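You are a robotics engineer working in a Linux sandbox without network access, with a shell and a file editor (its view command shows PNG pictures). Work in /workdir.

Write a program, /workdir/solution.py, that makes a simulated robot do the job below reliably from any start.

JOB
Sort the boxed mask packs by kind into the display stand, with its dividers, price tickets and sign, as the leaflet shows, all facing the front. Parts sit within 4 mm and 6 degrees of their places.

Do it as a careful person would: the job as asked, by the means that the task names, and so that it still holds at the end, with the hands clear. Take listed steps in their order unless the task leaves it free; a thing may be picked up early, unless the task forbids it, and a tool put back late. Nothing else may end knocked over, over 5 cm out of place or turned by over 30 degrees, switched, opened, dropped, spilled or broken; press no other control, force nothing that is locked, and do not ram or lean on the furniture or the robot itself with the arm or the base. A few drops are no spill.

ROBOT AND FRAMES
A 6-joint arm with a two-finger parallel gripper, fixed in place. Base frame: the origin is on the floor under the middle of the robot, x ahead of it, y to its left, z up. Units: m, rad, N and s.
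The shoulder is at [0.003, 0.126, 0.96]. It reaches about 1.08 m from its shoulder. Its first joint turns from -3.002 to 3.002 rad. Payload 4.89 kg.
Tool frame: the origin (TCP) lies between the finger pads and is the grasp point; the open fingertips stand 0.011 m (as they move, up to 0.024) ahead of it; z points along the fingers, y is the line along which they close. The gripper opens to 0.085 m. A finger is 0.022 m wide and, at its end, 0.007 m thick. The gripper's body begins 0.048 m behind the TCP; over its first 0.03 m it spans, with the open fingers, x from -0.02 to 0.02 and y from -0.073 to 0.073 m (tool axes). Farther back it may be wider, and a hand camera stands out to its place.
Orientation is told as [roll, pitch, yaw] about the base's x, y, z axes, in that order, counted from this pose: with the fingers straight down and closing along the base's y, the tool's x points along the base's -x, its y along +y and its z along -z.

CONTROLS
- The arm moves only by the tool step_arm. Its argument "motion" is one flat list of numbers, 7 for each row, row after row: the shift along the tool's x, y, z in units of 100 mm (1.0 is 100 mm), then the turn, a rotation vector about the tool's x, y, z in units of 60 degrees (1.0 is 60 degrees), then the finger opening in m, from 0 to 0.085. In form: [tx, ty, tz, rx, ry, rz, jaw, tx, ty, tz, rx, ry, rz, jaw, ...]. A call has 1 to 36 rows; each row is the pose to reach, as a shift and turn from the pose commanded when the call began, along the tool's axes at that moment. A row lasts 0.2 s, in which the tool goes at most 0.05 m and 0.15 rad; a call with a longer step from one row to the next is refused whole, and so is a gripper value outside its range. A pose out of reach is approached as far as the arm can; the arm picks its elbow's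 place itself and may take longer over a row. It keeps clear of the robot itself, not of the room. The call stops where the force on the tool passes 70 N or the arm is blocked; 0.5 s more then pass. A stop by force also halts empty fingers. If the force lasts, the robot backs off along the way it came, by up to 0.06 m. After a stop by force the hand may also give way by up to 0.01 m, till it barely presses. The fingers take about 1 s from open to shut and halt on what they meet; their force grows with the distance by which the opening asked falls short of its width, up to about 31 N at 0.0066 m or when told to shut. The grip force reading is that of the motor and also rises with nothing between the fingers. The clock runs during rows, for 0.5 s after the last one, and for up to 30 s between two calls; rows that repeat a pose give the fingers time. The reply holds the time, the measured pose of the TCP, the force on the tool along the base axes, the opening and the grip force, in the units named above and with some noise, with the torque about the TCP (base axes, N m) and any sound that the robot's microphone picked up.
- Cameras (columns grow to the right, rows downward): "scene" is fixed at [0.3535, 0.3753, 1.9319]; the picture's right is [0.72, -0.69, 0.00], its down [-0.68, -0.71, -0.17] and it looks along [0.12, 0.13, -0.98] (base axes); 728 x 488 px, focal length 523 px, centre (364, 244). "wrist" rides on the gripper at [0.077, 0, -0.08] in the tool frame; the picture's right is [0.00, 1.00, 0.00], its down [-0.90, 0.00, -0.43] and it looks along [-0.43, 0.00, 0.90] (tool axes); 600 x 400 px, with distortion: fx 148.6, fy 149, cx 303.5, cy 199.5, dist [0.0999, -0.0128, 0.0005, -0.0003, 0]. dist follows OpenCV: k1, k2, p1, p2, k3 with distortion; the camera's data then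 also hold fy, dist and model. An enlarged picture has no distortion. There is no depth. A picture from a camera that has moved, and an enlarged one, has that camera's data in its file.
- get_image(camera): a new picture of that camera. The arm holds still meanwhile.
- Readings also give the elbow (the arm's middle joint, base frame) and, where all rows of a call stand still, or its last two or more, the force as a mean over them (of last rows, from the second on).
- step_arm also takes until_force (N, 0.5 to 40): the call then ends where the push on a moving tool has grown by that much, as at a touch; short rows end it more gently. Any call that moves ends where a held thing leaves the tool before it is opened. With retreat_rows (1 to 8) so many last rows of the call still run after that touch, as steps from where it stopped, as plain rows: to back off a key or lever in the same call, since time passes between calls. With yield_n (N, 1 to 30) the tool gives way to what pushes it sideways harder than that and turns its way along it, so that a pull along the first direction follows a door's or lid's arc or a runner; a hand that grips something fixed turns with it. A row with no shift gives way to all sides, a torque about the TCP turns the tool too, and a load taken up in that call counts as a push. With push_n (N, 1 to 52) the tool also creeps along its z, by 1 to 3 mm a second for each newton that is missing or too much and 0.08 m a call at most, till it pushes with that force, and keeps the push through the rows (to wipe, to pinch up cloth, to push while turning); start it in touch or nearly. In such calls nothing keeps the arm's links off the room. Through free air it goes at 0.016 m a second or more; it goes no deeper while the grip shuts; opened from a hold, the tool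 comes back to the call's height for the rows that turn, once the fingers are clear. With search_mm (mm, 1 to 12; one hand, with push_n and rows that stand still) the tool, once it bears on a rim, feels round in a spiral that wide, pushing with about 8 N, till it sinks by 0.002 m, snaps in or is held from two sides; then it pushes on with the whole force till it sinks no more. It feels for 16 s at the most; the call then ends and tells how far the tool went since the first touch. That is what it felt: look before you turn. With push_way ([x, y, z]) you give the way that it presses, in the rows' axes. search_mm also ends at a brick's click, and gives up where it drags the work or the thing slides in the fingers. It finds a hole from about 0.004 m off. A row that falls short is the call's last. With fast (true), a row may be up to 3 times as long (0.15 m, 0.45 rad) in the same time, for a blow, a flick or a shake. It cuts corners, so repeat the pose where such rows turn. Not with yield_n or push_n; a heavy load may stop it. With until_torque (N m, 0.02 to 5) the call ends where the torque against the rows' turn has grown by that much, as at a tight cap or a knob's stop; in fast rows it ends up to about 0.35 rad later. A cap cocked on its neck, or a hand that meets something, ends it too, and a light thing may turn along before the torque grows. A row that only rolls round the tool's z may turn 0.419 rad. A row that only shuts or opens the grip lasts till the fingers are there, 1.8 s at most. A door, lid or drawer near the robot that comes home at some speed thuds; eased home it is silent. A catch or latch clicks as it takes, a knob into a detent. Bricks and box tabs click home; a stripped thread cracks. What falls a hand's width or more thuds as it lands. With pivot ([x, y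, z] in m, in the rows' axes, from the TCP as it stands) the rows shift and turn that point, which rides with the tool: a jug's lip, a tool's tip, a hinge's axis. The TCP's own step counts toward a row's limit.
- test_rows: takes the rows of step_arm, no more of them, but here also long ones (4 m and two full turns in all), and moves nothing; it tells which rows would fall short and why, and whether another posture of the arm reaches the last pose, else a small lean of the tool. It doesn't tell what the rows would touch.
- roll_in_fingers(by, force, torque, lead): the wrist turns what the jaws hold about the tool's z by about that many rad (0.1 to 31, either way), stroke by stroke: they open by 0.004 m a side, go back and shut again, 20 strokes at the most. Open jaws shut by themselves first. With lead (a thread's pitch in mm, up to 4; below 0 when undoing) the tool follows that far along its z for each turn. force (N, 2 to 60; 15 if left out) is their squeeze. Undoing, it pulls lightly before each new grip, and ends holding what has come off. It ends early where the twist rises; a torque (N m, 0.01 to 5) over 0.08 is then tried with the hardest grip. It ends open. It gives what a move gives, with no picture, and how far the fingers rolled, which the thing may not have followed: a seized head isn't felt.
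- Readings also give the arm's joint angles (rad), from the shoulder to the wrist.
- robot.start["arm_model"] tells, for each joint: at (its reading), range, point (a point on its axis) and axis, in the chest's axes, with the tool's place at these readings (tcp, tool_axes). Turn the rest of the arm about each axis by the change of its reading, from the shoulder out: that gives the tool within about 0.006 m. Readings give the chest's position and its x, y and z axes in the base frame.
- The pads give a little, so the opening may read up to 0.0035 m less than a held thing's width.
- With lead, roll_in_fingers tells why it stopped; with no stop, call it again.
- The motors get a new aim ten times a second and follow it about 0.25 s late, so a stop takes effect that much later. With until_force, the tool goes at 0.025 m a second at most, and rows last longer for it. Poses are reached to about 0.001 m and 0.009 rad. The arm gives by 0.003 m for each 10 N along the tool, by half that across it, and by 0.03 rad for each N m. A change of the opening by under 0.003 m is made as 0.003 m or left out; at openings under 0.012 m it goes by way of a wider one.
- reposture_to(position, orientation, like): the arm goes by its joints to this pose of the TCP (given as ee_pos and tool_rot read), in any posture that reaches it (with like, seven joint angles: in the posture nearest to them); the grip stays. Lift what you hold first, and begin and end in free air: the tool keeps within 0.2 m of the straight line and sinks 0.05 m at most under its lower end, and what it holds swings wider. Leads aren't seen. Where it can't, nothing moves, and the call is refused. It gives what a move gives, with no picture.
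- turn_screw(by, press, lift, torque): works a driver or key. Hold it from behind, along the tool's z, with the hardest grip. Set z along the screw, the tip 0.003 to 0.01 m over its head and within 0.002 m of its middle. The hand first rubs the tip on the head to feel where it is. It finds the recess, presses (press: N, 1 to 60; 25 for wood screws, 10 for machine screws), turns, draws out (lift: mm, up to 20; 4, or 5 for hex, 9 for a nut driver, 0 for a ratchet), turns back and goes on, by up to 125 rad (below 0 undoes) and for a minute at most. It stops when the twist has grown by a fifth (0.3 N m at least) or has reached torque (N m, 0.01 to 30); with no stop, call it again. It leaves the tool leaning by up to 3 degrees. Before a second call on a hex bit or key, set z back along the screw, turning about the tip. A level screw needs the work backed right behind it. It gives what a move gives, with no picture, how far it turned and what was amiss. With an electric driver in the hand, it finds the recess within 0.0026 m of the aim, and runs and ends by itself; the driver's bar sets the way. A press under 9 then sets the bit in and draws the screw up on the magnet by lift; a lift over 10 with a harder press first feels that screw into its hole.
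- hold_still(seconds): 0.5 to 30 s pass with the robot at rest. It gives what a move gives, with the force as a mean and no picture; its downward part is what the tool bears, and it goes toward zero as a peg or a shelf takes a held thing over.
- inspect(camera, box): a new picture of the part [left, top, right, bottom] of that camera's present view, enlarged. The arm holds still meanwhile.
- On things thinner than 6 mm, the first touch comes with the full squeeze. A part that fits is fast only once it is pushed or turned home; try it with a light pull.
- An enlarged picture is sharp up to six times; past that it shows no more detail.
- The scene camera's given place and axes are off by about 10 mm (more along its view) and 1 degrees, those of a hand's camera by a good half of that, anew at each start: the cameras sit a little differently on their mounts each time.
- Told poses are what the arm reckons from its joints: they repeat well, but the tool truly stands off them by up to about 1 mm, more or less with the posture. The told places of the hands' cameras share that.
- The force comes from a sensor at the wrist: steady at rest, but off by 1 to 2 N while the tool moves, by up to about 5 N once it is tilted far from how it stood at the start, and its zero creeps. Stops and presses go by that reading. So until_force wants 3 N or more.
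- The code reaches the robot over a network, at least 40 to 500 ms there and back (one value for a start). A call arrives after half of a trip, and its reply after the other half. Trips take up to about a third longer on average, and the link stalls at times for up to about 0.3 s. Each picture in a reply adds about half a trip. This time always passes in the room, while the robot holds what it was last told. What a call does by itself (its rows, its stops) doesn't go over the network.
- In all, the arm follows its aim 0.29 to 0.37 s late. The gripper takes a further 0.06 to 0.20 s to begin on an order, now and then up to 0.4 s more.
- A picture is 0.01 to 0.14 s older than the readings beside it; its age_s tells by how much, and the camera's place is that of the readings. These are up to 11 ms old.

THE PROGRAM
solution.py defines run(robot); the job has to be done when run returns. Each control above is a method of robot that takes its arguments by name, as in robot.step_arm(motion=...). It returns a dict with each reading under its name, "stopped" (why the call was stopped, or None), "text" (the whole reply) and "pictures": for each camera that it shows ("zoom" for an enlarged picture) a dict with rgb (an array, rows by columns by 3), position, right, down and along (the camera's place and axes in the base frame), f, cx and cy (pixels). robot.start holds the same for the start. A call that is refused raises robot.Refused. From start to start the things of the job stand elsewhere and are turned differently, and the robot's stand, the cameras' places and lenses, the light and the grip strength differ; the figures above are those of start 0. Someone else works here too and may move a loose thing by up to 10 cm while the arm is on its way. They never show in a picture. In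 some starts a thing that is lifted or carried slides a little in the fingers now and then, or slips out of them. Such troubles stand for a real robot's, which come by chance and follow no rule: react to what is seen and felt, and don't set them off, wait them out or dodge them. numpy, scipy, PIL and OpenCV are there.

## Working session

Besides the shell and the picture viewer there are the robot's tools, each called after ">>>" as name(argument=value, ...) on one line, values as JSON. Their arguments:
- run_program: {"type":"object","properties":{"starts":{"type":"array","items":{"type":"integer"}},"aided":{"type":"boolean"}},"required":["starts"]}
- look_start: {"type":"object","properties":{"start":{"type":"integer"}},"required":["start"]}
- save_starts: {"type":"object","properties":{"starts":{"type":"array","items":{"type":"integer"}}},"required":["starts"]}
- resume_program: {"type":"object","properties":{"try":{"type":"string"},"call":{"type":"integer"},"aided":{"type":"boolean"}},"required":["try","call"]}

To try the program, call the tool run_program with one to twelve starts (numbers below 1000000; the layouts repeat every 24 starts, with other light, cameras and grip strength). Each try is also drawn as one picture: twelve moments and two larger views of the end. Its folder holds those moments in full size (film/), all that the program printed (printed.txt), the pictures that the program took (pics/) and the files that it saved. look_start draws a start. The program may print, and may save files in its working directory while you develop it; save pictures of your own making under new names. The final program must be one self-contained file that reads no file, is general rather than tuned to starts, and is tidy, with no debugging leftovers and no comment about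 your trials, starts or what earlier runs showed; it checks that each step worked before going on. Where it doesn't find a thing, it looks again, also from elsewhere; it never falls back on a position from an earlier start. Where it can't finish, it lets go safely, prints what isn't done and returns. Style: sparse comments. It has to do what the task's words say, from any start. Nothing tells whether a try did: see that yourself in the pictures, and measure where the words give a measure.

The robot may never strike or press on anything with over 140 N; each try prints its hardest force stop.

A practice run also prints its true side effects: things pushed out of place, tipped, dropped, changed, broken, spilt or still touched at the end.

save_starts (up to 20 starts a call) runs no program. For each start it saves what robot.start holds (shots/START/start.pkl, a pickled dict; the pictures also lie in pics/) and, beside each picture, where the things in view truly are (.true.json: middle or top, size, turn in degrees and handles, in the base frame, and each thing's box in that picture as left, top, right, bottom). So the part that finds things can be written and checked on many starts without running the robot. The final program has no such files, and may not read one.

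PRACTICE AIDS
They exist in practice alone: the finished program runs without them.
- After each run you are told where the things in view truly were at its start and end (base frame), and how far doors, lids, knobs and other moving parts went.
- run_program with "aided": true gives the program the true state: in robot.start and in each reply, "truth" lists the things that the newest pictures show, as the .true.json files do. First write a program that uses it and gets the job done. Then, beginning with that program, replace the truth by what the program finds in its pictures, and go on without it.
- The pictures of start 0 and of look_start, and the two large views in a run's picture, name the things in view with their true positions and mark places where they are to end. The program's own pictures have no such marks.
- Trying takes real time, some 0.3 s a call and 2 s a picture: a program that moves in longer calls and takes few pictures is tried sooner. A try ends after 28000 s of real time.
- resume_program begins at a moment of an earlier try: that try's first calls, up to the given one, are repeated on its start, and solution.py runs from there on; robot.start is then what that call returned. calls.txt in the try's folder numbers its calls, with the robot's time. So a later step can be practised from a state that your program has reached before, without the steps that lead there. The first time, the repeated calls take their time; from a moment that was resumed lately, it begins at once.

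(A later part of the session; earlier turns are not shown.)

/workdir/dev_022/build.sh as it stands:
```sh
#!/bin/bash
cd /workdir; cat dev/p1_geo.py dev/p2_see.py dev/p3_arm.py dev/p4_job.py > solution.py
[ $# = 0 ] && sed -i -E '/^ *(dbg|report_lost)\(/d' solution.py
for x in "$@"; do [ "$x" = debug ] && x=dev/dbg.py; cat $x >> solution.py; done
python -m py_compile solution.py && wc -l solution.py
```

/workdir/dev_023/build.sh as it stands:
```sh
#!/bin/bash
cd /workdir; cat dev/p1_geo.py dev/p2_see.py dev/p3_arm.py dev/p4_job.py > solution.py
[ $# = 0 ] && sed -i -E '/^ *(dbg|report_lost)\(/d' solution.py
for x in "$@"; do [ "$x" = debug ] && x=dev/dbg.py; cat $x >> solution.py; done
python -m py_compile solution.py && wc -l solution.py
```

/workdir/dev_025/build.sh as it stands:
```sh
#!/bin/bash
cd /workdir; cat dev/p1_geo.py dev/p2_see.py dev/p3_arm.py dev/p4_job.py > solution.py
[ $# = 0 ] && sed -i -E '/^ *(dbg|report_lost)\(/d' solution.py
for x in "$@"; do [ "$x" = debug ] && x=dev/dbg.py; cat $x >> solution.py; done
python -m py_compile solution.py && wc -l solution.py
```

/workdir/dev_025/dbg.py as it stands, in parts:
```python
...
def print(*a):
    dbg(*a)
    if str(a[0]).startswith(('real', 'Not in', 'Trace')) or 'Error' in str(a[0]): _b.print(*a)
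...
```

>>> run_program(starts=[200,201,202,203,204,205,206,207,208,209,210,211], aided=false)

```text
start 200: the program ran to its end; ended at 791 s after 389 calls; force stops 0; side effects: none; picture: runs/027_start200/film.png
truly, at the start (base frame, m): mask display stand middle [0.558, 0.585, 0.835], turned -46.0 degrees; lane divider middle [0.346, 0.537, 0.803], turned -135.0 degrees; lane divider middle [0.431, 0.453, 0.803], turned -135.0 degrees; lane divider middle [0.516, 0.368, 0.803], turned -135.0 degrees; black price ticket middle [0.436, 0.394, 0.769], turned -45.0 degrees; green price ticket middle [0.309, 0.521, 0.769], turned -45.0 degrees; white price ticket middle [0.5, 0.33, 0.769], turned -45.0 degrees; pink price ticket middle [0.373, 0.457, 0.769], turned -45.0 degrees; mask sign middle [0.458, 0.479, 0.791], turned -45.0 degrees; boxed kids mask pack middle [0.229, 0.682, 0.811], turned -39.0 degrees; boxed cloth mask pack middle [0.256, 0.715, 0.811], turned -39.0 degrees; boxed pale mask pack middle [0.283, 0.749, 0.811], turned -39.0 degrees; boxed cloth mask pack middle [0.31, 0.782, 0.811], turned 141.0 degrees; boxed kids mask pack middle [0.336, 0.816, 0.811], turned -39.0 degrees; boxed cloth mask pack middle [0.363, 0.85, 0.811], turned -39.0 degrees; boxed pink mask pack middle [0.652, 0.232, 0.811], turned -45.0 degrees
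truly, at the end (base frame, m): mask display stand middle [0.558, 0.585, 0.835], turned -46.0 degrees; lane divider middle [0.489, 0.661, 0.804], turned -46.0 degrees; lane divider middle [0.631, 0.515, 0.804], turned -46.0 degrees; lane divider middle [0.559, 0.587, 0.804], turned -46.0 degrees; black price ticket middle [0.393, 0.638, 0.772], turned -46.0 degrees; green price ticket middle [0.464, 0.565, 0.772], turned -46.0 degrees; white price ticket middle [0.535, 0.493, 0.772], turned -46.0 degrees; pink price ticket middle [0.607, 0.42, 0.772], turned -45.0 degrees; mask sign middle [0.616, 0.643, 0.947], turned -46.0 degrees; boxed kids mask pack middle [0.551, 0.651, 0.859], turned -45.0 degrees; boxed cloth mask pack middle [0.48, 0.723, 0.859], turned -45.0 degrees; boxed pale mask pack middle [0.623, 0.577, 0.859], turned -46.0 degrees; boxed cloth mask pack middle [0.426, 0.67, 0.815], turned -46.0 degrees; boxed kids mask pack middle [0.497, 0.596, 0.815], turned -46.0 degrees; boxed cloth mask pack middle [0.452, 0.696, 0.837], turned -46.0 degrees; boxed pink mask pack middle [0.695, 0.504, 0.859], turned -45.0 degrees

start 201: the program ran to its end; ended at 833 s after 391 calls; force stops 0; side effects: none; picture: runs/027_start201/film.png
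truly, at the start (base frame, m): mask display stand middle [0.451, 0.678, 0.835], turned -42.0 degrees; lane divider middle [0.231, 0.629, 0.803], turned -134.0 degrees; lane divider middle [0.317, 0.545, 0.803], turned -134.0 degrees; lane divider middle [0.403, 0.461, 0.803], turned -134.0 degrees; black price ticket middle [0.323, 0.486, 0.769], turned -44.0 degrees; green price ticket middle [0.194, 0.612, 0.769], turned -44.0 degrees; white price ticket middle [0.387, 0.424, 0.769], turned -44.0 degrees; pink price ticket middle [0.258, 0.549, 0.769], turned -44.0 degrees; mask sign middle [0.343, 0.572, 0.791], turned -44.0 degrees; boxed kids mask pack middle [0.132, 0.778, 0.811], turned -45.0 degrees; boxed cloth mask pack middle [0.163, 0.809, 0.811], turned -45.0 degrees; boxed pale mask pack middle [0.193, 0.839, 0.811], turned -45.0 degrees; boxed cloth mask pack middle [0.223, 0.87, 0.811], turned 135.0 degrees; boxed kids mask pack middle [0.254, 0.9, 0.811], turned -45.0 degrees; boxed cloth mask pack middle [0.284, 0.931, 0.811], turned -45.0 degrees; boxed pink mask pack middle [0.576, 0.344, 0.811], turned -36.0 degrees
truly, at the end (base frame, m): mask display stand middle [0.451, 0.678, 0.835], turned -42.0 degrees; lane divider middle [0.378, 0.749, 0.804], turned -43.0 degrees; lane divider middle [0.453, 0.68, 0.804], turned -43.0 degrees; lane divider middle [0.528, 0.611, 0.804], turned -43.0 degrees; black price ticket middle [0.283, 0.722, 0.772], turned -43.0 degrees; green price ticket middle [0.359, 0.652, 0.772], turned -42.0 degrees; white price ticket middle [0.434, 0.584, 0.772], turned -42.0 degrees; pink price ticket middle [0.51, 0.514, 0.772], turned -42.0 degrees; mask sign middle [0.506, 0.738, 0.947], turned -43.0 degrees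; boxed kids mask pack middle [0.416, 0.713, 0.837], turned -43.0 degrees; boxed cloth mask pack middle [0.365, 0.811, 0.859], turned -43.0 degrees; boxed pale mask pack middle [0.492, 0.645, 0.837], turned -43.0 degrees; boxed cloth mask pack middle [0.314, 0.756, 0.815], turned -43.0 degrees; boxed kids mask pack middle [0.389, 0.686, 0.815], turned -43.0 degrees; boxed cloth mask pack middle [0.339, 0.783, 0.837], turned -43.0 degrees; boxed pink mask pack middle [0.592, 0.603, 0.859], turned -43.0 degrees

start 202: the program ran to its end; ended at 775 s after 401 calls; force stops 0; side effects: none; picture: runs/027_start202/film.png
truly, at the start (base frame, m): mask display stand middle [0.537, 0.635, 0.835], turned -52.0 degrees; lane divider middle [0.311, 0.562, 0.803], turned -136.0 degrees; lane divider middle [0.394, 0.475, 0.803], turned -136.0 degrees; lane divider middle [0.477, 0.389, 0.803], turned -136.0 degrees; black price ticket middle [0.397, 0.417, 0.769], turned -46.0 degrees; green price ticket middle [0.273, 0.547, 0.769], turned -46.0 degrees; white price ticket middle [0.459, 0.352, 0.769], turned -46.0 degrees; pink price ticket middle [0.335, 0.482, 0.769], turned -46.0 degrees; mask sign middle [0.421, 0.502, 0.791], turned -46.0 degrees; boxed kids mask pack middle [0.187, 0.714, 0.811], turned -35.0 degrees; boxed cloth mask pack middle [0.211, 0.749, 0.811], turned -35.0 degrees; boxed pale mask pack middle [0.236, 0.784, 0.811], turned -35.0 degrees; boxed cloth mask pack middle [0.26, 0.82, 0.811], turned 145.0 degrees; boxed kids mask pack middle [0.285, 0.855, 0.811], turned -35.0 degrees; boxed cloth mask pack middle [0.309, 0.891, 0.811], turned -35.0 degrees; boxed pink mask pack middle [0.64, 0.268, 0.811], turned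 -37.0 degrees
truly, at the end (base frame, m): mask display stand middle [0.537, 0.635, 0.835], turned -52.0 degrees; lane divider middle [0.478, 0.718, 0.804], turned -53.0 degrees; lane divider middle [0.539, 0.637, 0.804], turned -51.0 degrees; lane divider middle [0.603, 0.557, 0.804], turned -52.0 degrees; black price ticket middle [0.379, 0.706, 0.772], turned -52.0 degrees; green price ticket middle [0.442, 0.626, 0.772], turned -52.0 degrees; white price ticket middle [0.505, 0.545, 0.772], turned -52.0 degrees; pink price ticket middle [0.567, 0.464, 0.772], turned -52.0 degrees; mask sign middle [0.601, 0.686, 0.947], turned -52.0 degrees; boxed kids mask pack middle [0.538, 0.703, 0.859], turned -51.0 degrees; boxed cloth mask pack middle [0.476, 0.781, 0.859], turned -52.0 degrees; boxed pale mask pack middle [0.602, 0.621, 0.859], turned -52.0 degrees; boxed cloth mask pack middle [0.414, 0.736, 0.815], turned -51.0 degrees; boxed kids mask pack middle [0.478, 0.654, 0.815], turned -52.0 degrees; boxed cloth mask pack middle [0.446, 0.759, 0.837], turned -52.0 degrees; boxed pink mask pack middle [0.664, 0.539, 0.859], turned -51.0 degrees

start 203: the program ran to its end; ended at 806 s after 399 calls; force stops 0; side effects: none; picture: runs/027_start203/film.png
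truly, at the start (base frame, m): mask display stand middle [0.585, 0.595, 0.835], turned -40.0 degrees; lane divider middle [0.356, 0.54, 0.803], turned -132.0 degrees; lane divider middle [0.445, 0.46, 0.803], turned -132.0 degrees; lane divider middle [0.534, 0.38, 0.803], turned -132.0 degrees; black price ticket middle [0.453, 0.402, 0.769], turned -42.0 degrees; green price ticket middle [0.319, 0.522, 0.769], turned -42.0 degrees; white price ticket middle [0.52, 0.341, 0.769], turned -42.0 degrees; pink price ticket middle [0.386, 0.462, 0.769], turned -42.0 degrees; mask sign middle [0.47, 0.488, 0.791], turned -42.0 degrees; boxed kids mask pack middle [0.197, 0.678, 0.811], turned -41.0 degrees; boxed cloth mask pack middle [0.225, 0.711, 0.811], turned -41.0 degrees; boxed pale mask pack middle [0.253, 0.743, 0.811], turned -41.0 degrees; boxed cloth mask pack middle [0.281, 0.776, 0.811], turned 139.0 degrees; boxed kids mask pack middle [0.309, 0.808, 0.811], turned -41.0 degrees; boxed cloth mask pack middle [0.337, 0.841, 0.811], turned -41.0 degrees; boxed pink mask pack middle [0.652, 0.238, 0.811], turned -42.0 degrees
truly, at the end (base frame, m): mask display stand middle [0.585, 0.595, 0.835], turned -40.0 degrees; lane divider middle [0.587, 0.596, 0.804], turned -40.0 degrees; lane divider middle [0.665, 0.531, 0.804], turned -40.0 degrees; lane divider middle [0.509, 0.662, 0.804], turned -40.0 degrees; black price ticket middle [0.415, 0.63, 0.772], turned -40.0 degrees; green price ticket middle [0.494, 0.564, 0.772], turned -40.0 degrees; white price ticket middle [0.572, 0.5, 0.772], turned -40.0 degrees; pink price ticket middle [0.65, 0.434, 0.772], turned -40.0 degrees; mask sign middle [0.638, 0.657, 0.947], turned -40.0 degrees;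 boxed kids mask pack middle [0.572, 0.659, 0.859], turned -40.0 degrees; boxed cloth mask pack middle [0.494, 0.725, 0.859], turned -40.0 degrees; boxed pale mask pack middle [0.651, 0.593, 0.859], turned -40.0 degrees; boxed cloth mask pack middle [0.445, 0.666, 0.815], turned -40.0 degrees; boxed kids mask pack middle [0.523, 0.601, 0.815], turned -40.0 degrees; boxed cloth mask pack middle [0.471, 0.695, 0.837], turned -40.0 degrees; boxed pink mask pack middle [0.729, 0.527, 0.859], turned -40.0 degrees

start 204: the program ran to its end; ended at 830 s after 421 calls; force stops 0; side effects: none; picture: runs/027_start204/film.png
truly, at the start (base frame, m): mask display stand middle [0.535, 0.603, 0.835], turned -45.0 degrees; lane divider middle [0.325, 0.585, 0.803], turned -136.0 degrees; lane divider middle [0.409, 0.5, 0.803], turned -136.0 degrees; lane divider middle [0.493, 0.414, 0.803], turned -136.0 degrees; black price ticket middle [0.413, 0.441, 0.769], turned -46.0 degrees; green price ticket middle [0.288, 0.569, 0.769], turned -46.0 degrees; white price ticket middle [0.476, 0.377, 0.769], turned -46.0 degrees; pink price ticket middle [0.351, 0.505, 0.769], turned -46.0 degrees; mask sign middle [0.436, 0.526, 0.791], turned -46.0 degrees; boxed kids mask pack middle [0.169, 0.73, 0.811], turned -45.0 degrees; boxed cloth mask pack middle [0.2, 0.76, 0.811], turned -45.0 degrees; boxed pale mask pack middle [0.23, 0.79, 0.811], turned -45.0 degrees; boxed cloth mask pack middle [0.261, 0.82, 0.811], turned 135.0 degrees; boxed kids mask pack middle [0.292, 0.85, 0.811], turned -45.0 degrees; boxed cloth mask pack middle [0.322, 0.88, 0.811], turned -45.0 degrees; boxed pink mask pack middle [0.657, 0.266, 0.811], turned -38.0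 degrees
truly, at the end (base frame, m): mask display stand middle [0.535, 0.603, 0.835], turned -45.0 degrees; lane divider middle [0.465, 0.677, 0.804], turned -45.0 degrees; lane divider middle [0.537, 0.604, 0.804], turned -45.0 degrees; lane divider middle [0.61, 0.533, 0.804], turned -45.0 degrees; black price ticket middle [0.369, 0.653, 0.772], turned -45.0 degrees; green price ticket middle [0.442, 0.581, 0.772], turned -45.0 degrees; white price ticket middle [0.515, 0.509, 0.772], turned -45.0 degrees; pink price ticket middle [0.587, 0.437, 0.772], turned -45.0 degrees; mask sign middle [0.592, 0.66, 0.947], turned -45.0 degrees; boxed kids mask pack middle [0.527, 0.668, 0.859], turned -44.0 degrees; boxed cloth mask pack middle [0.457, 0.739, 0.859], turned -44.0 degrees; boxed pale mask pack middle [0.6, 0.595, 0.859], turned -44.0 degrees; boxed cloth mask pack middle [0.402, 0.685, 0.815], turned -45.0 degrees; boxed kids mask pack middle [0.474, 0.612, 0.815], turned -45.0 degrees; boxed cloth mask pack middle [0.429, 0.712, 0.837], turned -45.0 degrees; boxed pink mask pack middle [0.672, 0.523, 0.859], turned -44.0 degrees
a divider slipped out of the fingers
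a ticket slipped out of the fingers

start 205: the program ran to its end; ended at 894 s after 393 calls; force stops 0; side effects: none; picture: runs/027_start205/film.png
truly, at the start (base frame, m): mask display stand middle [0.463, 0.689, 0.835], turned -48.0 degrees; lane divider middle [0.247, 0.648, 0.803], turned -136.0 degrees; lane divider middle [0.331, 0.563, 0.803], turned -136.0 degrees; lane divider middle [0.415, 0.477, 0.803], turned -136.0 degrees; black price ticket middle [0.335, 0.504, 0.769], turned -46.0 degrees; green price ticket middle [0.21, 0.632, 0.769], turned -46.0 degrees; white price ticket middle [0.398, 0.44, 0.769], turned -46.0 degrees; pink price ticket middle [0.273, 0.568, 0.769], turned -46.0 degrees; mask sign middle [0.358, 0.589, 0.791], turned -46.0 degrees; boxed kids mask pack middle [0.095, 0.788, 0.811], turned -41.0 degrees; boxed cloth mask pack middle [0.124, 0.82, 0.811], turned -41.0 degrees; boxed pale mask pack middle [0.152, 0.853, 0.811], turned -41.0 degrees; boxed cloth mask pack middle [0.18, 0.885, 0.811], turned 139.0 degrees; boxed kids mask pack middle [0.209, 0.917, 0.811], turned -41.0 degrees; boxed cloth mask pack middle [0.237, 0.949, 0.811], turned -41.0 degrees; boxed pink mask pack middle [0.562, 0.337, 0.811], turned -39.0 degrees
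truly, at the end (base frame, m): mask display stand middle [0.463, 0.689, 0.835], turned -48.0 degrees; lane divider middle [0.397, 0.766, 0.804], turned -48.0 degrees; lane divider middle [0.465, 0.69, 0.804], turned -47.0 degrees; lane divider middle [0.534, 0.614, 0.804], turned -48.0 degrees; black price ticket middle [0.3, 0.747, 0.772], turned -48.0 degrees; green price ticket middle [0.369, 0.671, 0.772], turned -48.0 degrees; white price ticket middle [0.438, 0.596, 0.772], turned -48.0 degrees; pink price ticket middle [0.506, 0.52, 0.772], turned -48.0 degrees; mask sign middle [0.524, 0.743, 0.947], turned -47.0 degrees; boxed kids mask pack middle [0.431, 0.727, 0.837], turned -48.0 degrees; boxed cloth mask pack middle [0.391, 0.829, 0.859], turned -47.0 degrees; boxed pale mask pack middle [0.501, 0.652, 0.837], turned -47.0 degrees; boxed cloth mask pack middle [0.334, 0.777, 0.815], turned -48.0 degrees; boxed kids mask pack middle [0.404, 0.702, 0.815], turned -48.0 degrees; boxed cloth mask pack middle [0.362, 0.805, 0.837], turned -48.0 degrees; boxed pink mask pack middle [0.597, 0.601, 0.859], turned -47.0 degrees

start 206: the program ran to its end; ended at 752 s after 389 calls; force stops 0; side effects: none; picture: runs/027_start206/film.png
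truly, at the start (base frame, m): mask display stand middle [0.523, 0.604, 0.835], turned -41.0 degrees; lane divider middle [0.258, 0.524, 0.803], turned -134.0 degrees; lane divider middle [0.345, 0.442, 0.803], turned -134.0 degrees; lane divider middle [0.432, 0.359, 0.803], turned -134.0 degrees; black price ticket middle [0.351, 0.383, 0.769], turned -44.0 degrees; green price ticket middle [0.221, 0.507, 0.769], turned -44.0 degrees; white price ticket middle [0.416, 0.321, 0.769], turned -44.0 degrees; pink price ticket middle [0.286, 0.445, 0.769], turned -44.0 degrees; mask sign middle [0.371, 0.469, 0.791], turned -44.0 degrees; boxed kids mask pack middle [0.15, 0.683, 0.811], turned -41.0 degrees; boxed cloth mask pack middle [0.178, 0.715, 0.811], turned -41.0 degrees; boxed pale mask pack middle [0.206, 0.748, 0.811], turned -41.0 degrees; boxed cloth mask pack middle [0.234, 0.781, 0.811], turned 139.0 degrees; boxed kids mask pack middle [0.262, 0.813, 0.811], turned -41.0 degrees; boxed cloth mask pack middle [0.29, 0.846, 0.811], turned -41.0 degrees; boxed pink mask pack middle [0.608, 0.224, 0.811], turned -35.0 degrees
truly, at the end (base frame, m): mask display stand middle [0.523, 0.604, 0.835], turned -41.0 degrees; lane divider middle [0.449, 0.674, 0.804], turned -42.0 degrees; lane divider middle [0.601, 0.539, 0.804], turned -42.0 degrees; lane divider middle [0.525, 0.606, 0.804], turned -42.0 degrees; black price ticket middle [0.354, 0.645, 0.772], turned -41.0 degrees; green price ticket middle [0.43, 0.577, 0.772], turned -41.0 degrees; white price ticket middle [0.507, 0.509, 0.772], turned -41.0 degrees; pink price ticket middle [0.584, 0.442, 0.772], turned -41.0 degrees; mask sign middle [0.577, 0.665, 0.947], turned -42.0 degrees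; boxed kids mask pack middle [0.512, 0.668, 0.859], turned -42.0 degrees; boxed cloth mask pack middle [0.435, 0.736, 0.859], turned -42.0 degrees; boxed pale mask pack middle [0.588, 0.601, 0.859], turned -42.0 degrees; boxed cloth mask pack middle [0.386, 0.678, 0.815], turned -42.0 degrees; boxed kids mask pack middle [0.461, 0.612, 0.815], turned -41.0 degrees; boxed cloth mask pack middle [0.411, 0.707, 0.837], turned -42.0 degrees; boxed pink mask pack middle [0.664, 0.532, 0.859], turned -41.0 degrees

start 207: the program ran to its end; ended at 840 s after 442 calls; force stops 0; side effects: none; picture: runs/027_start207/film.png
truly, at the start (base frame, m): mask display stand middle [0.488, 0.725, 0.835], turned -48.0 degrees; lane divider middle [0.251, 0.654, 0.803], turned -134.0 degrees; lane divider middle [0.338, 0.571, 0.803], turned -134.0 degrees; lane divider middle [0.425, 0.488, 0.803], turned -134.0 degrees; black price ticket middle [0.344, 0.512, 0.769], turned -44.0 degrees; green price ticket middle [0.214, 0.637, 0.769], turned -44.0 degrees; white price ticket middle [0.409, 0.45, 0.769], turned -44.0 degrees; pink price ticket middle [0.279, 0.574, 0.769], turned -44.0 degrees; mask sign middle [0.364, 0.598, 0.791], turned -44.0 degrees; boxed kids mask pack middle [0.097, 0.777, 0.811], turned -35.0 degrees; boxed cloth mask pack middle [0.122, 0.812, 0.811], turned -35.0 degrees; boxed pale mask pack middle [0.147, 0.847, 0.811], turned -35.0 degrees; boxed cloth mask pack middle [0.172, 0.882, 0.811], turned 145.0 degrees; boxed kids mask pack middle [0.196, 0.917, 0.811], turned -35.0 degrees; boxed cloth mask pack middle [0.221, 0.952, 0.811], turned -35.0 degrees; boxed pink mask pack middle [0.574, 0.336, 0.811], turned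 -37.0 degrees
truly, at the end (base frame, m): mask display stand middle [0.488, 0.725, 0.835], turned -48.0 degrees; lane divider middle [0.422, 0.803, 0.804], turned -48.0 degrees; lane divider middle [0.49, 0.726, 0.804], turned -49.0 degrees; lane divider middle [0.558, 0.651, 0.804], turned -48.0 degrees; black price ticket middle [0.326, 0.786, 0.772], turned -48.0 degrees; green price ticket middle [0.394, 0.709, 0.772], turned -48.0 degrees; white price ticket middle [0.462, 0.633, 0.772], turned -48.0 degrees; pink price ticket middle [0.529, 0.556, 0.772], turned -49.0 degrees; mask sign middle [0.549, 0.779, 0.947], turned -48.0 degrees; boxed kids mask pack middle [0.456, 0.764, 0.837], turned -48.0 degrees; boxed cloth mask pack middle [0.418, 0.866, 0.859], turned -48.0 degrees; boxed pale mask pack middle [0.524, 0.688, 0.837], turned -48.0 degrees; boxed cloth mask pack middle [0.36, 0.816, 0.815], turned -49.0 degrees; boxed kids mask pack middle [0.427, 0.74, 0.815], turned -48.0 degrees; boxed cloth mask pack middle [0.389, 0.841, 0.837], turned -49.0 degrees; boxed pink mask pack middle [0.62, 0.636, 0.859], turned -49.0 degrees

start 208: the program ran to its end; ended at 744 s after 391 calls; force stops 0; side effects: none; picture: runs/027_start208/film.png
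truly, at the start (base frame, m): mask display stand middle [0.538, 0.635, 0.835], turned -32.0 degrees; lane divider middle [0.311, 0.573, 0.803], turned -135.0 degrees; lane divider middle [0.396, 0.488, 0.803], turned -135.0 degrees; lane divider middle [0.481, 0.403, 0.803], turned -135.0 degrees; black price ticket middle [0.401, 0.429, 0.769], turned -45.0 degrees; green price ticket middle [0.274, 0.556, 0.769], turned -45.0 degrees; white price ticket middle [0.465, 0.366, 0.769], turned -45.0 degrees; pink price ticket middle [0.337, 0.493, 0.769], turned -45.0 degrees; mask sign middle [0.423, 0.515, 0.791], turned -45.0 degrees; boxed kids mask pack middle [0.163, 0.727, 0.811], turned -46.0 degrees; boxed cloth mask pack middle [0.194, 0.758, 0.811], turned -46.0 degrees; boxed pale mask pack middle [0.224, 0.788, 0.811], turned -46.0 degrees; boxed cloth mask pack middle [0.255, 0.818, 0.811], turned 134.0 degrees; boxed kids mask pack middle [0.286, 0.848, 0.811], turned -46.0 degrees; boxed cloth mask pack middle [0.317, 0.878, 0.811], turned -46.0 degrees; boxed pink mask pack middle [0.665, 0.274, 0.811], turned -32.0 degrees
truly, at the end (base frame, m): mask display stand middle [0.538, 0.635, 0.835], turned -32.0 degrees; lane divider middle [0.454, 0.692, 0.804], turned -32.0 degrees; lane divider middle [0.54, 0.637, 0.804], turned -32.0 degrees; lane divider middle [0.627, 0.583, 0.804], turned -32.0 degrees; black price ticket middle [0.366, 0.648, 0.772], turned -32.0 degrees; green price ticket middle [0.453, 0.593, 0.772], turned -32.0 degrees; white price ticket middle [0.539, 0.54, 0.772], turned -32.0 degrees; pink price ticket middle [0.626, 0.485, 0.772], turned -32.0 degrees; mask sign middle [0.582, 0.705, 0.947], turned -32.0 degrees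; boxed kids mask pack middle [0.517, 0.697, 0.859], turned -32.0 degrees; boxed cloth mask pack middle [0.431, 0.751, 0.859], turned -32.0 degrees; boxed pale mask pack middle [0.603, 0.642, 0.859], turned -32.0 degrees; boxed cloth mask pack middle [0.39, 0.687, 0.815], turned -32.0 degrees; boxed kids mask pack middle [0.477, 0.633, 0.815], turned -32.0 degrees; boxed cloth mask pack middle [0.41, 0.72, 0.837], turned -32.0 degrees; boxed pink mask pack middle [0.691, 0.588, 0.859], turned -32.0 degrees

start 209: the program ran to its end; ended at 890 s after 407 calls; force stops 0; side effects: none; picture: runs/027_start209/film.png
truly, at the start (base frame, m): mask display stand middle [0.441, 0.755, 0.835], turned -50.0 degrees; lane divider middle [0.198, 0.674, 0.803], turned -134.0 degrees; lane divider middle [0.284, 0.59, 0.803], turned -134.0 degrees; lane divider middle [0.371, 0.507, 0.803], turned -134.0 degrees; black price ticket middle [0.29, 0.532, 0.769], turned -44.0 degrees; green price ticket middle [0.161, 0.657, 0.769], turned -44.0 degrees; white price ticket middle [0.355, 0.469, 0.769], turned -44.0 degrees; pink price ticket middle [0.225, 0.594, 0.769], turned -44.0 degrees; mask sign middle [0.311, 0.618, 0.791], turned -44.0 degrees; boxed kids mask pack middle [0.076, 0.818, 0.811], turned -38.0 degrees; boxed cloth mask pack middle [0.103, 0.852, 0.811], turned -38.0 degrees; boxed pale mask pack middle [0.129, 0.885, 0.811], turned -38.0 degrees; boxed cloth mask pack middle [0.156, 0.919, 0.811], turned 142.0 degrees; boxed kids mask pack middle [0.183, 0.953, 0.811], turned -38.0 degrees; boxed cloth mask pack middle [0.209, 0.986, 0.811], turned -38.0 degrees; boxed pink mask pack middle [0.5, 0.406, 0.811], turned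 -56.0 degrees
truly, at the end (base frame, m): mask display stand middle [0.441, 0.755, 0.835], turned -50.0 degrees; lane divider middle [0.378, 0.835, 0.804], turned -50.0 degrees; lane divider middle [0.444, 0.757, 0.804], turned -49.0 degrees; lane divider middle [0.51, 0.68, 0.804], turned -49.0 degrees; black price ticket middle [0.29, 0.532, 0.769], turned -44.0 degrees; green price ticket middle [0.161, 0.657, 0.769], turned -44.0 degrees; white price ticket middle [0.414, 0.663, 0.772], turned -50.0 degrees; pink price ticket middle [0.48, 0.586, 0.772], turned -49.0 degrees; mask sign middle [0.504, 0.808, 0.947], turned -50.0 degrees; boxed kids mask pack middle [0.27, 0.78, 0.771], turned -50.0 degrees; boxed cloth mask pack middle [0.346, 0.874, 0.837], turned -50.0 degrees; boxed pale mask pack middle [0.477, 0.718, 0.837], turned -50.0 degrees; boxed cloth mask pack middle [0.376, 0.898, 0.859], turned -49.0 degrees; boxed kids mask pack middle [0.383, 0.769, 0.815], turned -50.0 degrees; boxed cloth mask pack middle [0.316, 0.849, 0.815], turned -50.0 degrees; boxed pink mask pack middle [0.573, 0.665, 0.859], turned -49.0 degrees
a pack slipped out of the fingers
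a pack is not to be seen
there is no way to take hold of a pack
there is no way to take hold of a pack
there is no way to take hold of a pack
there is no way to take hold of a pack
there is no way to take hold of a ticket
there is no way to take hold of a ticket
there is no way to take hold of a pack
there is no way to take hold of a ticket
there is no way to take hold of a ticket
there is no way to take hold of a pack
there is no way to take hold of a ticket
there is no way to take hold of a ticket
Not in its place: pack kids
Not in its place: ticket kids
Not in its place: ticket cloth

start 210: the program ran to its end; ended at 817 s after 393 calls; force stops 0; side effects: none; picture: runs/027_start210/film.png
truly, at the start (base frame, m): mask display stand middle [0.505, 0.664, 0.835], turned -46.0 degrees; lane divider middle [0.271, 0.607, 0.803], turned -130.0 degrees; lane divider middle [0.362, 0.53, 0.803], turned -130.0 degrees; lane divider middle [0.454, 0.452, 0.803], turned -130.0 degrees; black price ticket middle [0.372, 0.472, 0.769], turned -40.0 degrees; green price ticket middle [0.235, 0.588, 0.769], turned -40.0 degrees; white price ticket middle [0.441, 0.413, 0.769], turned -40.0 degrees; pink price ticket middle [0.304, 0.53, 0.769], turned -40.0 degrees; mask sign middle [0.387, 0.559, 0.791], turned -40.0 degrees; boxed kids mask pack middle [0.114, 0.77, 0.811], turned -43.0 degrees; boxed cloth mask pack middle [0.143, 0.802, 0.811], turned -43.0 degrees; boxed pale mask pack middle [0.172, 0.834, 0.811], turned -43.0 degrees; boxed cloth mask pack middle [0.201, 0.865, 0.811], turned 137.0 degrees; boxed kids mask pack middle [0.23, 0.897, 0.811], turned -43.0 degrees; boxed cloth mask pack middle [0.26, 0.929, 0.811],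 turned -43.0 degrees; boxed pink mask pack middle [0.595, 0.327, 0.811], turned -47.0 degrees
truly, at the end (base frame, m): mask display stand middle [0.505, 0.664, 0.835], turned -46.0 degrees; lane divider middle [0.436, 0.738, 0.804], turned -46.0 degrees; lane divider middle [0.507, 0.666, 0.804], turned -46.0 degrees; lane divider middle [0.578, 0.593, 0.804], turned -46.0 degrees; black price ticket middle [0.339, 0.716, 0.772], turned -46.0 degrees; green price ticket middle [0.412, 0.644, 0.772], turned -46.0 degrees; white price ticket middle [0.482, 0.571, 0.772], turned -45.0 degrees; pink price ticket middle [0.554, 0.498, 0.772], turned -46.0 degrees; mask sign middle [0.563, 0.721, 0.947], turned -46.0 degrees; boxed kids mask pack middle [0.472, 0.702, 0.837], turned -46.0 degrees; boxed cloth mask pack middle [0.426, 0.802, 0.859], turned -45.0 degrees; boxed pale mask pack middle [0.543, 0.628, 0.837], turned -46.0 degrees; boxed cloth mask pack middle [0.372, 0.749, 0.815], turned -46.0 degrees; boxed kids mask pack middle [0.444, 0.677, 0.815], turned -46.0 degrees; boxed cloth mask pack middle [0.401, 0.775, 0.837], turned -45.0 degrees; boxed pink mask pack middle [0.642, 0.583, 0.859], turned -46.0 degrees

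start 211: the program ran to its end; ended at 813 s after 391 calls; force stops 0; side effects: none; picture: runs/027_start211/film.png
truly, at the start (base frame, m): mask display stand middle [0.5, 0.654, 0.835], turned -53.0 degrees; lane divider middle [0.279, 0.6, 0.803], turned -134.0 degrees; lane divider middle [0.365, 0.517, 0.803], turned -134.0 degrees; lane divider middle [0.452, 0.433, 0.803], turned -134.0 degrees; black price ticket middle [0.371, 0.458, 0.769], turned -44.0 degrees; green price ticket middle [0.241, 0.583, 0.769], turned -44.0 degrees; white price ticket middle [0.436, 0.396, 0.769], turned -44.0 degrees; pink price ticket middle [0.306, 0.52, 0.769], turned -44.0 degrees; mask sign middle [0.391, 0.544, 0.791], turned -44.0 degrees; boxed kids mask pack middle [0.152, 0.75, 0.811], turned -42.0 degrees; boxed cloth mask pack middle [0.181, 0.782, 0.811], turned -42.0 degrees; boxed pale mask pack middle [0.21, 0.814, 0.811], turned -42.0 degrees; boxed cloth mask pack middle [0.239, 0.845, 0.811], turned 138.0 degrees; boxed kids mask pack middle [0.268, 0.877, 0.811], turned -42.0 degrees; boxed cloth mask pack middle [0.297, 0.909, 0.811], turned -42.0 degrees; boxed pink mask pack middle [0.583, 0.304, 0.811], turned -51.0 degrees
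truly, at the end (base frame, m): mask display stand middle [0.5, 0.654, 0.835], turned -53.0 degrees; lane divider middle [0.441, 0.738, 0.804], turned -54.0 degrees; lane divider middle [0.501, 0.655, 0.804], turned -54.0 degrees; lane divider middle [0.563, 0.573, 0.804], turned -54.0 degrees; black price ticket middle [0.344, 0.729, 0.772], turned -54.0 degrees; green price ticket middle [0.404, 0.647, 0.772], turned -54.0 degrees; white price ticket middle [0.465, 0.566, 0.772], turned -54.0 degrees; pink price ticket middle [0.526, 0.483, 0.772], turned -53.0 degrees; mask sign middle [0.565, 0.703, 0.947], turned -53.0 degrees; boxed kids mask pack middle [0.471, 0.697, 0.837], turned -54.0 degrees; boxed cloth mask pack middle [0.442, 0.802, 0.859], turned -53.0 degrees; boxed pale mask pack middle [0.533, 0.614, 0.837], turned -54.0 degrees; boxed cloth mask pack middle [0.38, 0.757, 0.815], turned -54.0 degrees; boxed kids mask pack middle [0.442, 0.674, 0.815], turned -54.0 degrees; boxed cloth mask pack middle [0.411, 0.779, 0.837], turned -54.0 degrees; boxed pink mask pack middle [0.624, 0.555, 0.859], turned -54.0 degrees
```

```bash
cd /workdir; python dev/ends.py 027; python -c "
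from PIL import Image; print(Image.open('/workdir/tmp/a.png').size)"; cat dev/ends.py dev/pics.py; grep -n "left the tool\|thud" runs/027_start209/calls.txt | head; ls runs/027_start209
```

```text
(400, 640, 3) (400, 640, 3) (400, 640, 3) (400, 640, 3) (400, 640, 3) (400, 640, 3) (400, 640, 3) (400, 640, 3) (400, 640, 3) (400, 640, 3) (400, 640, 3) (400, 640, 3) (1530, 1208)
# ends.py RUN: last film frame of each start, cropped
import sys,glob,cv2,numpy as np
ims=[]
for d in sorted(glob.glob(f'/workdir/runs/{sys.argv[1]}_*')):
    im=cv2.imread(sorted(glob.glob(d+'/film/11_*'))[0]); print(im.shape,end=' ')
    h,w=im.shape[:2]; im=cv2.resize(im[:int(h*.62),int(w*.08):int(w*.78)],(510,302),interpolation=cv2.INTER_CUBIC); cv2.putText(im,d.split('start')[1],(3,16),0,0.6,(0,0,255),2); ims.append(im)
while len(ims)%3: ims.append(ims[0]*0)
cv2.imwrite('/workdir/tmp/a.png',np.vstack([np.hstack(ims[i:i+3]) for i in range(0,len(ims),3)]))
# pics.py RUN_startN out cols scale calls... : the pictures of these calls (clean runs)
import sys,glob,cv2,numpy as np
d=f'/workdir/runs/{sys.argv[1]}'; calls=[int(l.split()[0]) for l in open(d+'/calls.txt') if 'inspect' in l]
f=sorted(glob.glob(d+'/pics/*_zoom.png'),key=lambda p:int(p.split('/')[-1].split('_')[0])); M=dict(zip(calls,f))
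ims=[]
for c in sys.argv[5:]:
    im=cv2.resize(cv2.imread(M[int(c)]),None,fx=float(sys.argv[4]),fy=float(sys.argv[4]),interpolation=cv2.INTER_AREA); cv2.putText(im,c,(3,16),0,0.6,(0,0,255),2); ims.append(im)
cols=int(sys.argv[3])
while len(ims)%cols: ims.append(ims[0]*0)
cv2.imwrite(sys.argv[2],np.vstack([np.hstack(ims[i:i+cols]) for i in range(0,len(ims),cols)]))
calls.txt
film
film.png
pics
printed.txt
solution.py
```

View /workdir/tmp/a.png

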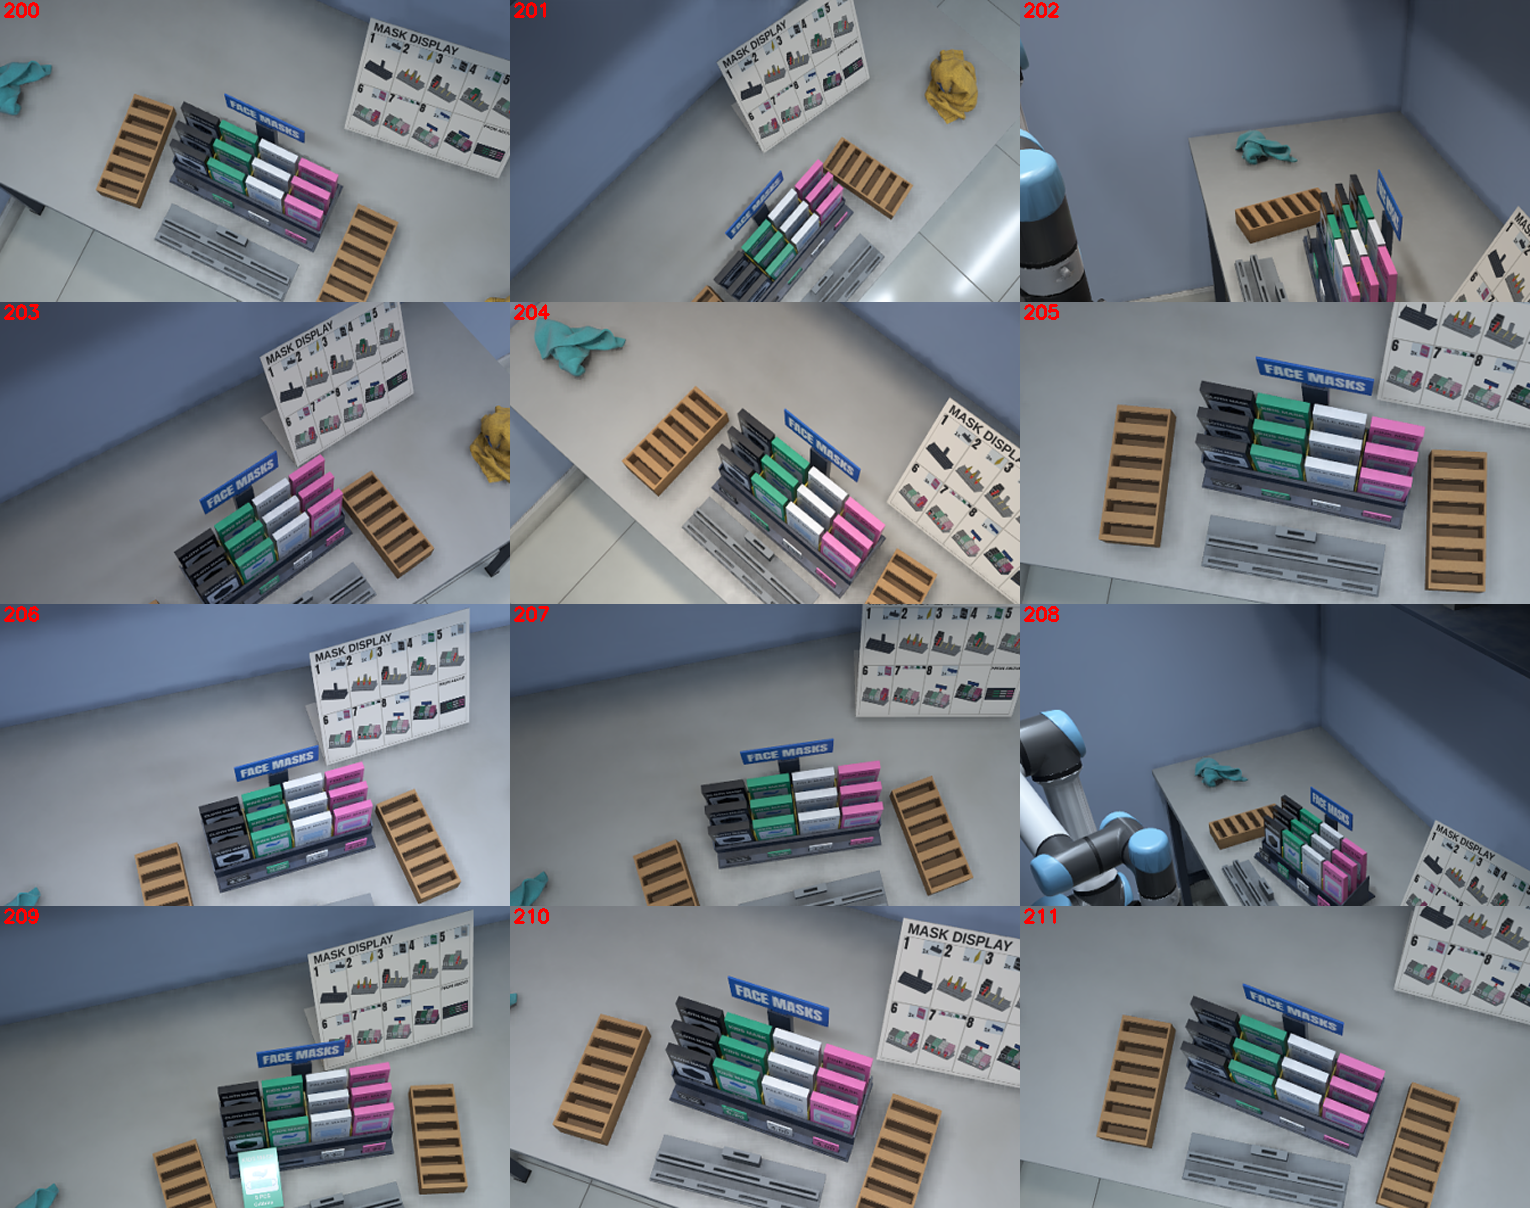

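```bash
cd /workdir; cat dev/outs.py; python dev/outs.py 020 021 022 023 024 025 027 2>&1 | tail -40; head -3 runs/027_start209/calls.txt | cut -c1-300
```

```text
# outs.py RUNS: real slip-outs
import sys,glob; sys.path.insert(0,'/workdir/dev')
from ov import *
tot={}
for run in sys.argv[1:]:
  for d in sorted(glob.glob(f'/workdir/runs/{run}_*')):
    if not os.path.exists(d+'/log.pkl'): continue
    prev=None; t0=None; z0=None
    for r in records(d):
        if r[0]!='call' or r[2]!='step_arm': continue
        o=r[4]; held=o['gripper_force']>6 and o['gripper_width']>0.002
        if prev and 'left the tool' in (o['stopped'] or '') and t0:
            w=prev['gripper_width']; want='pack' if abs(w-.0175)<.002 else 'ticket' if w>.04 else 'divider' if w<.0034 else 'sign'
            print(d[14:],r[1],want,f"t {o['time_s']:.0f} +{o['time_s']-t0:.1f}s lift {1000*(o['ee_pos'][2]-p0[2]):.0f} aside {1000*norm(np.subtract(o['ee_pos'],p0)[:2]):.0f}",'thud' if 'thud' in o['text'] else '')
        if held and t0 is None: t0,p0=o['time_s'],o['ee_pos']
        if not held: t0=None
        prev=o
021_start32 46 divider t 106 +1.5s lift 101 aside 0 
021_start32 380 ticket t 816 +34.6s lift 204 aside 162 thud
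021_start32 415 ticket t 888 +43.6s lift 201 aside 164 
021_start45 375 ticket t 812 +9.6s lift 39 aside 220 
022_start37 430 ticket t 1044 +13.5s lift 179 aside 239 thud
022_start46 66 divider t 145 +1.4s lift 106 aside 1 
022_start46 92 divider t 202 +24.6s lift 203 aside 163 thud
022_start46 389 ticket t 794 +1.8s lift 121 aside 1 
022_start48 725 pack t 1162 +833.5s lift 104 aside 361 
022_start48 1106 ticket t 2229 +12.5s lift 204 aside 231 thud
022_start48 1139 ticket t 2329 +6.3s lift 208 aside 260 thud
022_start48 1156 sign t 2397 +5.1s lift 65 aside 5 
022_start48 1161 pack t 2406 +2.2s lift 67 aside 1 
022_start48 1164 pack t 2412 +1.8s lift 62 aside 2 
022_start48 1167 pack t 2418 +1.7s lift 69 aside 2 
022_start48 1173 pack t 2431 +1.8s lift 69 aside 2 
023_start51 27 divider t 70 +1.8s lift 126 aside 0 
023_start70 381 sign t 874 +1.9s lift 114 aside 1 
025_start112 354 ticket t 710 +2.4s lift 203 aside 1 thud
025_start116 46 divider t 108 +1.5s lift 115 aside 1 
025_start116 354 ticket t 728 +8.6s lift 43 aside 146 
025_start125 106 pack t 234 +1.7s lift 110 aside 3 
025_start125 374 ticket t 740 +7.6s lift 137 aside 188 thud
025_start126 299 pack t 701 +1.8s lift 103 aside 0 
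025_start127 27 divider t 69 +1.5s lift 113 aside 0 
025_start127 59 divider t 138 +1.6s lift 115 aside 0 
1 4.4 s step_arm
2 4.6 s get_image
3 13.0 s step_arm
```

```bash
cd /workdir; python - <<'E'
L=[l.split() for l in open('runs/027_start209/calls.txt')]
print(' '.join(f"{l[0]}:{l[1]}{'i' if l[3]=='inspect' else ''}" for l in L[140:200]))
E
```

```text
141:312.2 142:314.1 143:317.0 144:319.1 145:319.3i 146:321.1 147:321.4i 148:323.2 149:323.4i 150:323.9i 151:326.1 152:330.2 153:334.6 154:336.1 155:338.4 156:338.7i 157:340.2 158:347.7 159:349.8 160:350.1i 161:353.7 162:355.6 163:358.7 164:361.4 165:361.7i 166:363.3 167:363.5i 168:365.3 169:365.6i 170:366.1i 171:368.0 172:375.9 173:381.2 174:382.6 175:384.9 176:385.2i 177:386.5 178:389.6 179:389.9i 180:393.2 181:394.8 182:397.7 183:400.1 184:406.6 185:408.5 186:408.8i 187:415.6 188:417.4 189:417.7i 190:422.1 191:422.4i 192:434.8 193:435.1i 194:442.1 195:444.0 196:444.3i 197:448.9 198:449.1i 199:462.8 200:469.0
```

```bash
cd /workdir; sed -i 's/^_P = dict(.*); _mode/_P = dict(ticket=0.55, pack=0.025, divider=0.06, sign=0.15); _mode/' dev/x_drop.py; grep -n "^_P" dev/x_drop.py; dev/build.sh debug dev/x_drop.py
```

```text
3:_P = dict(ticket=0.55, pack=0.025, divider=0.06, sign=0.15); _mode = {}
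1607 solution.py
```

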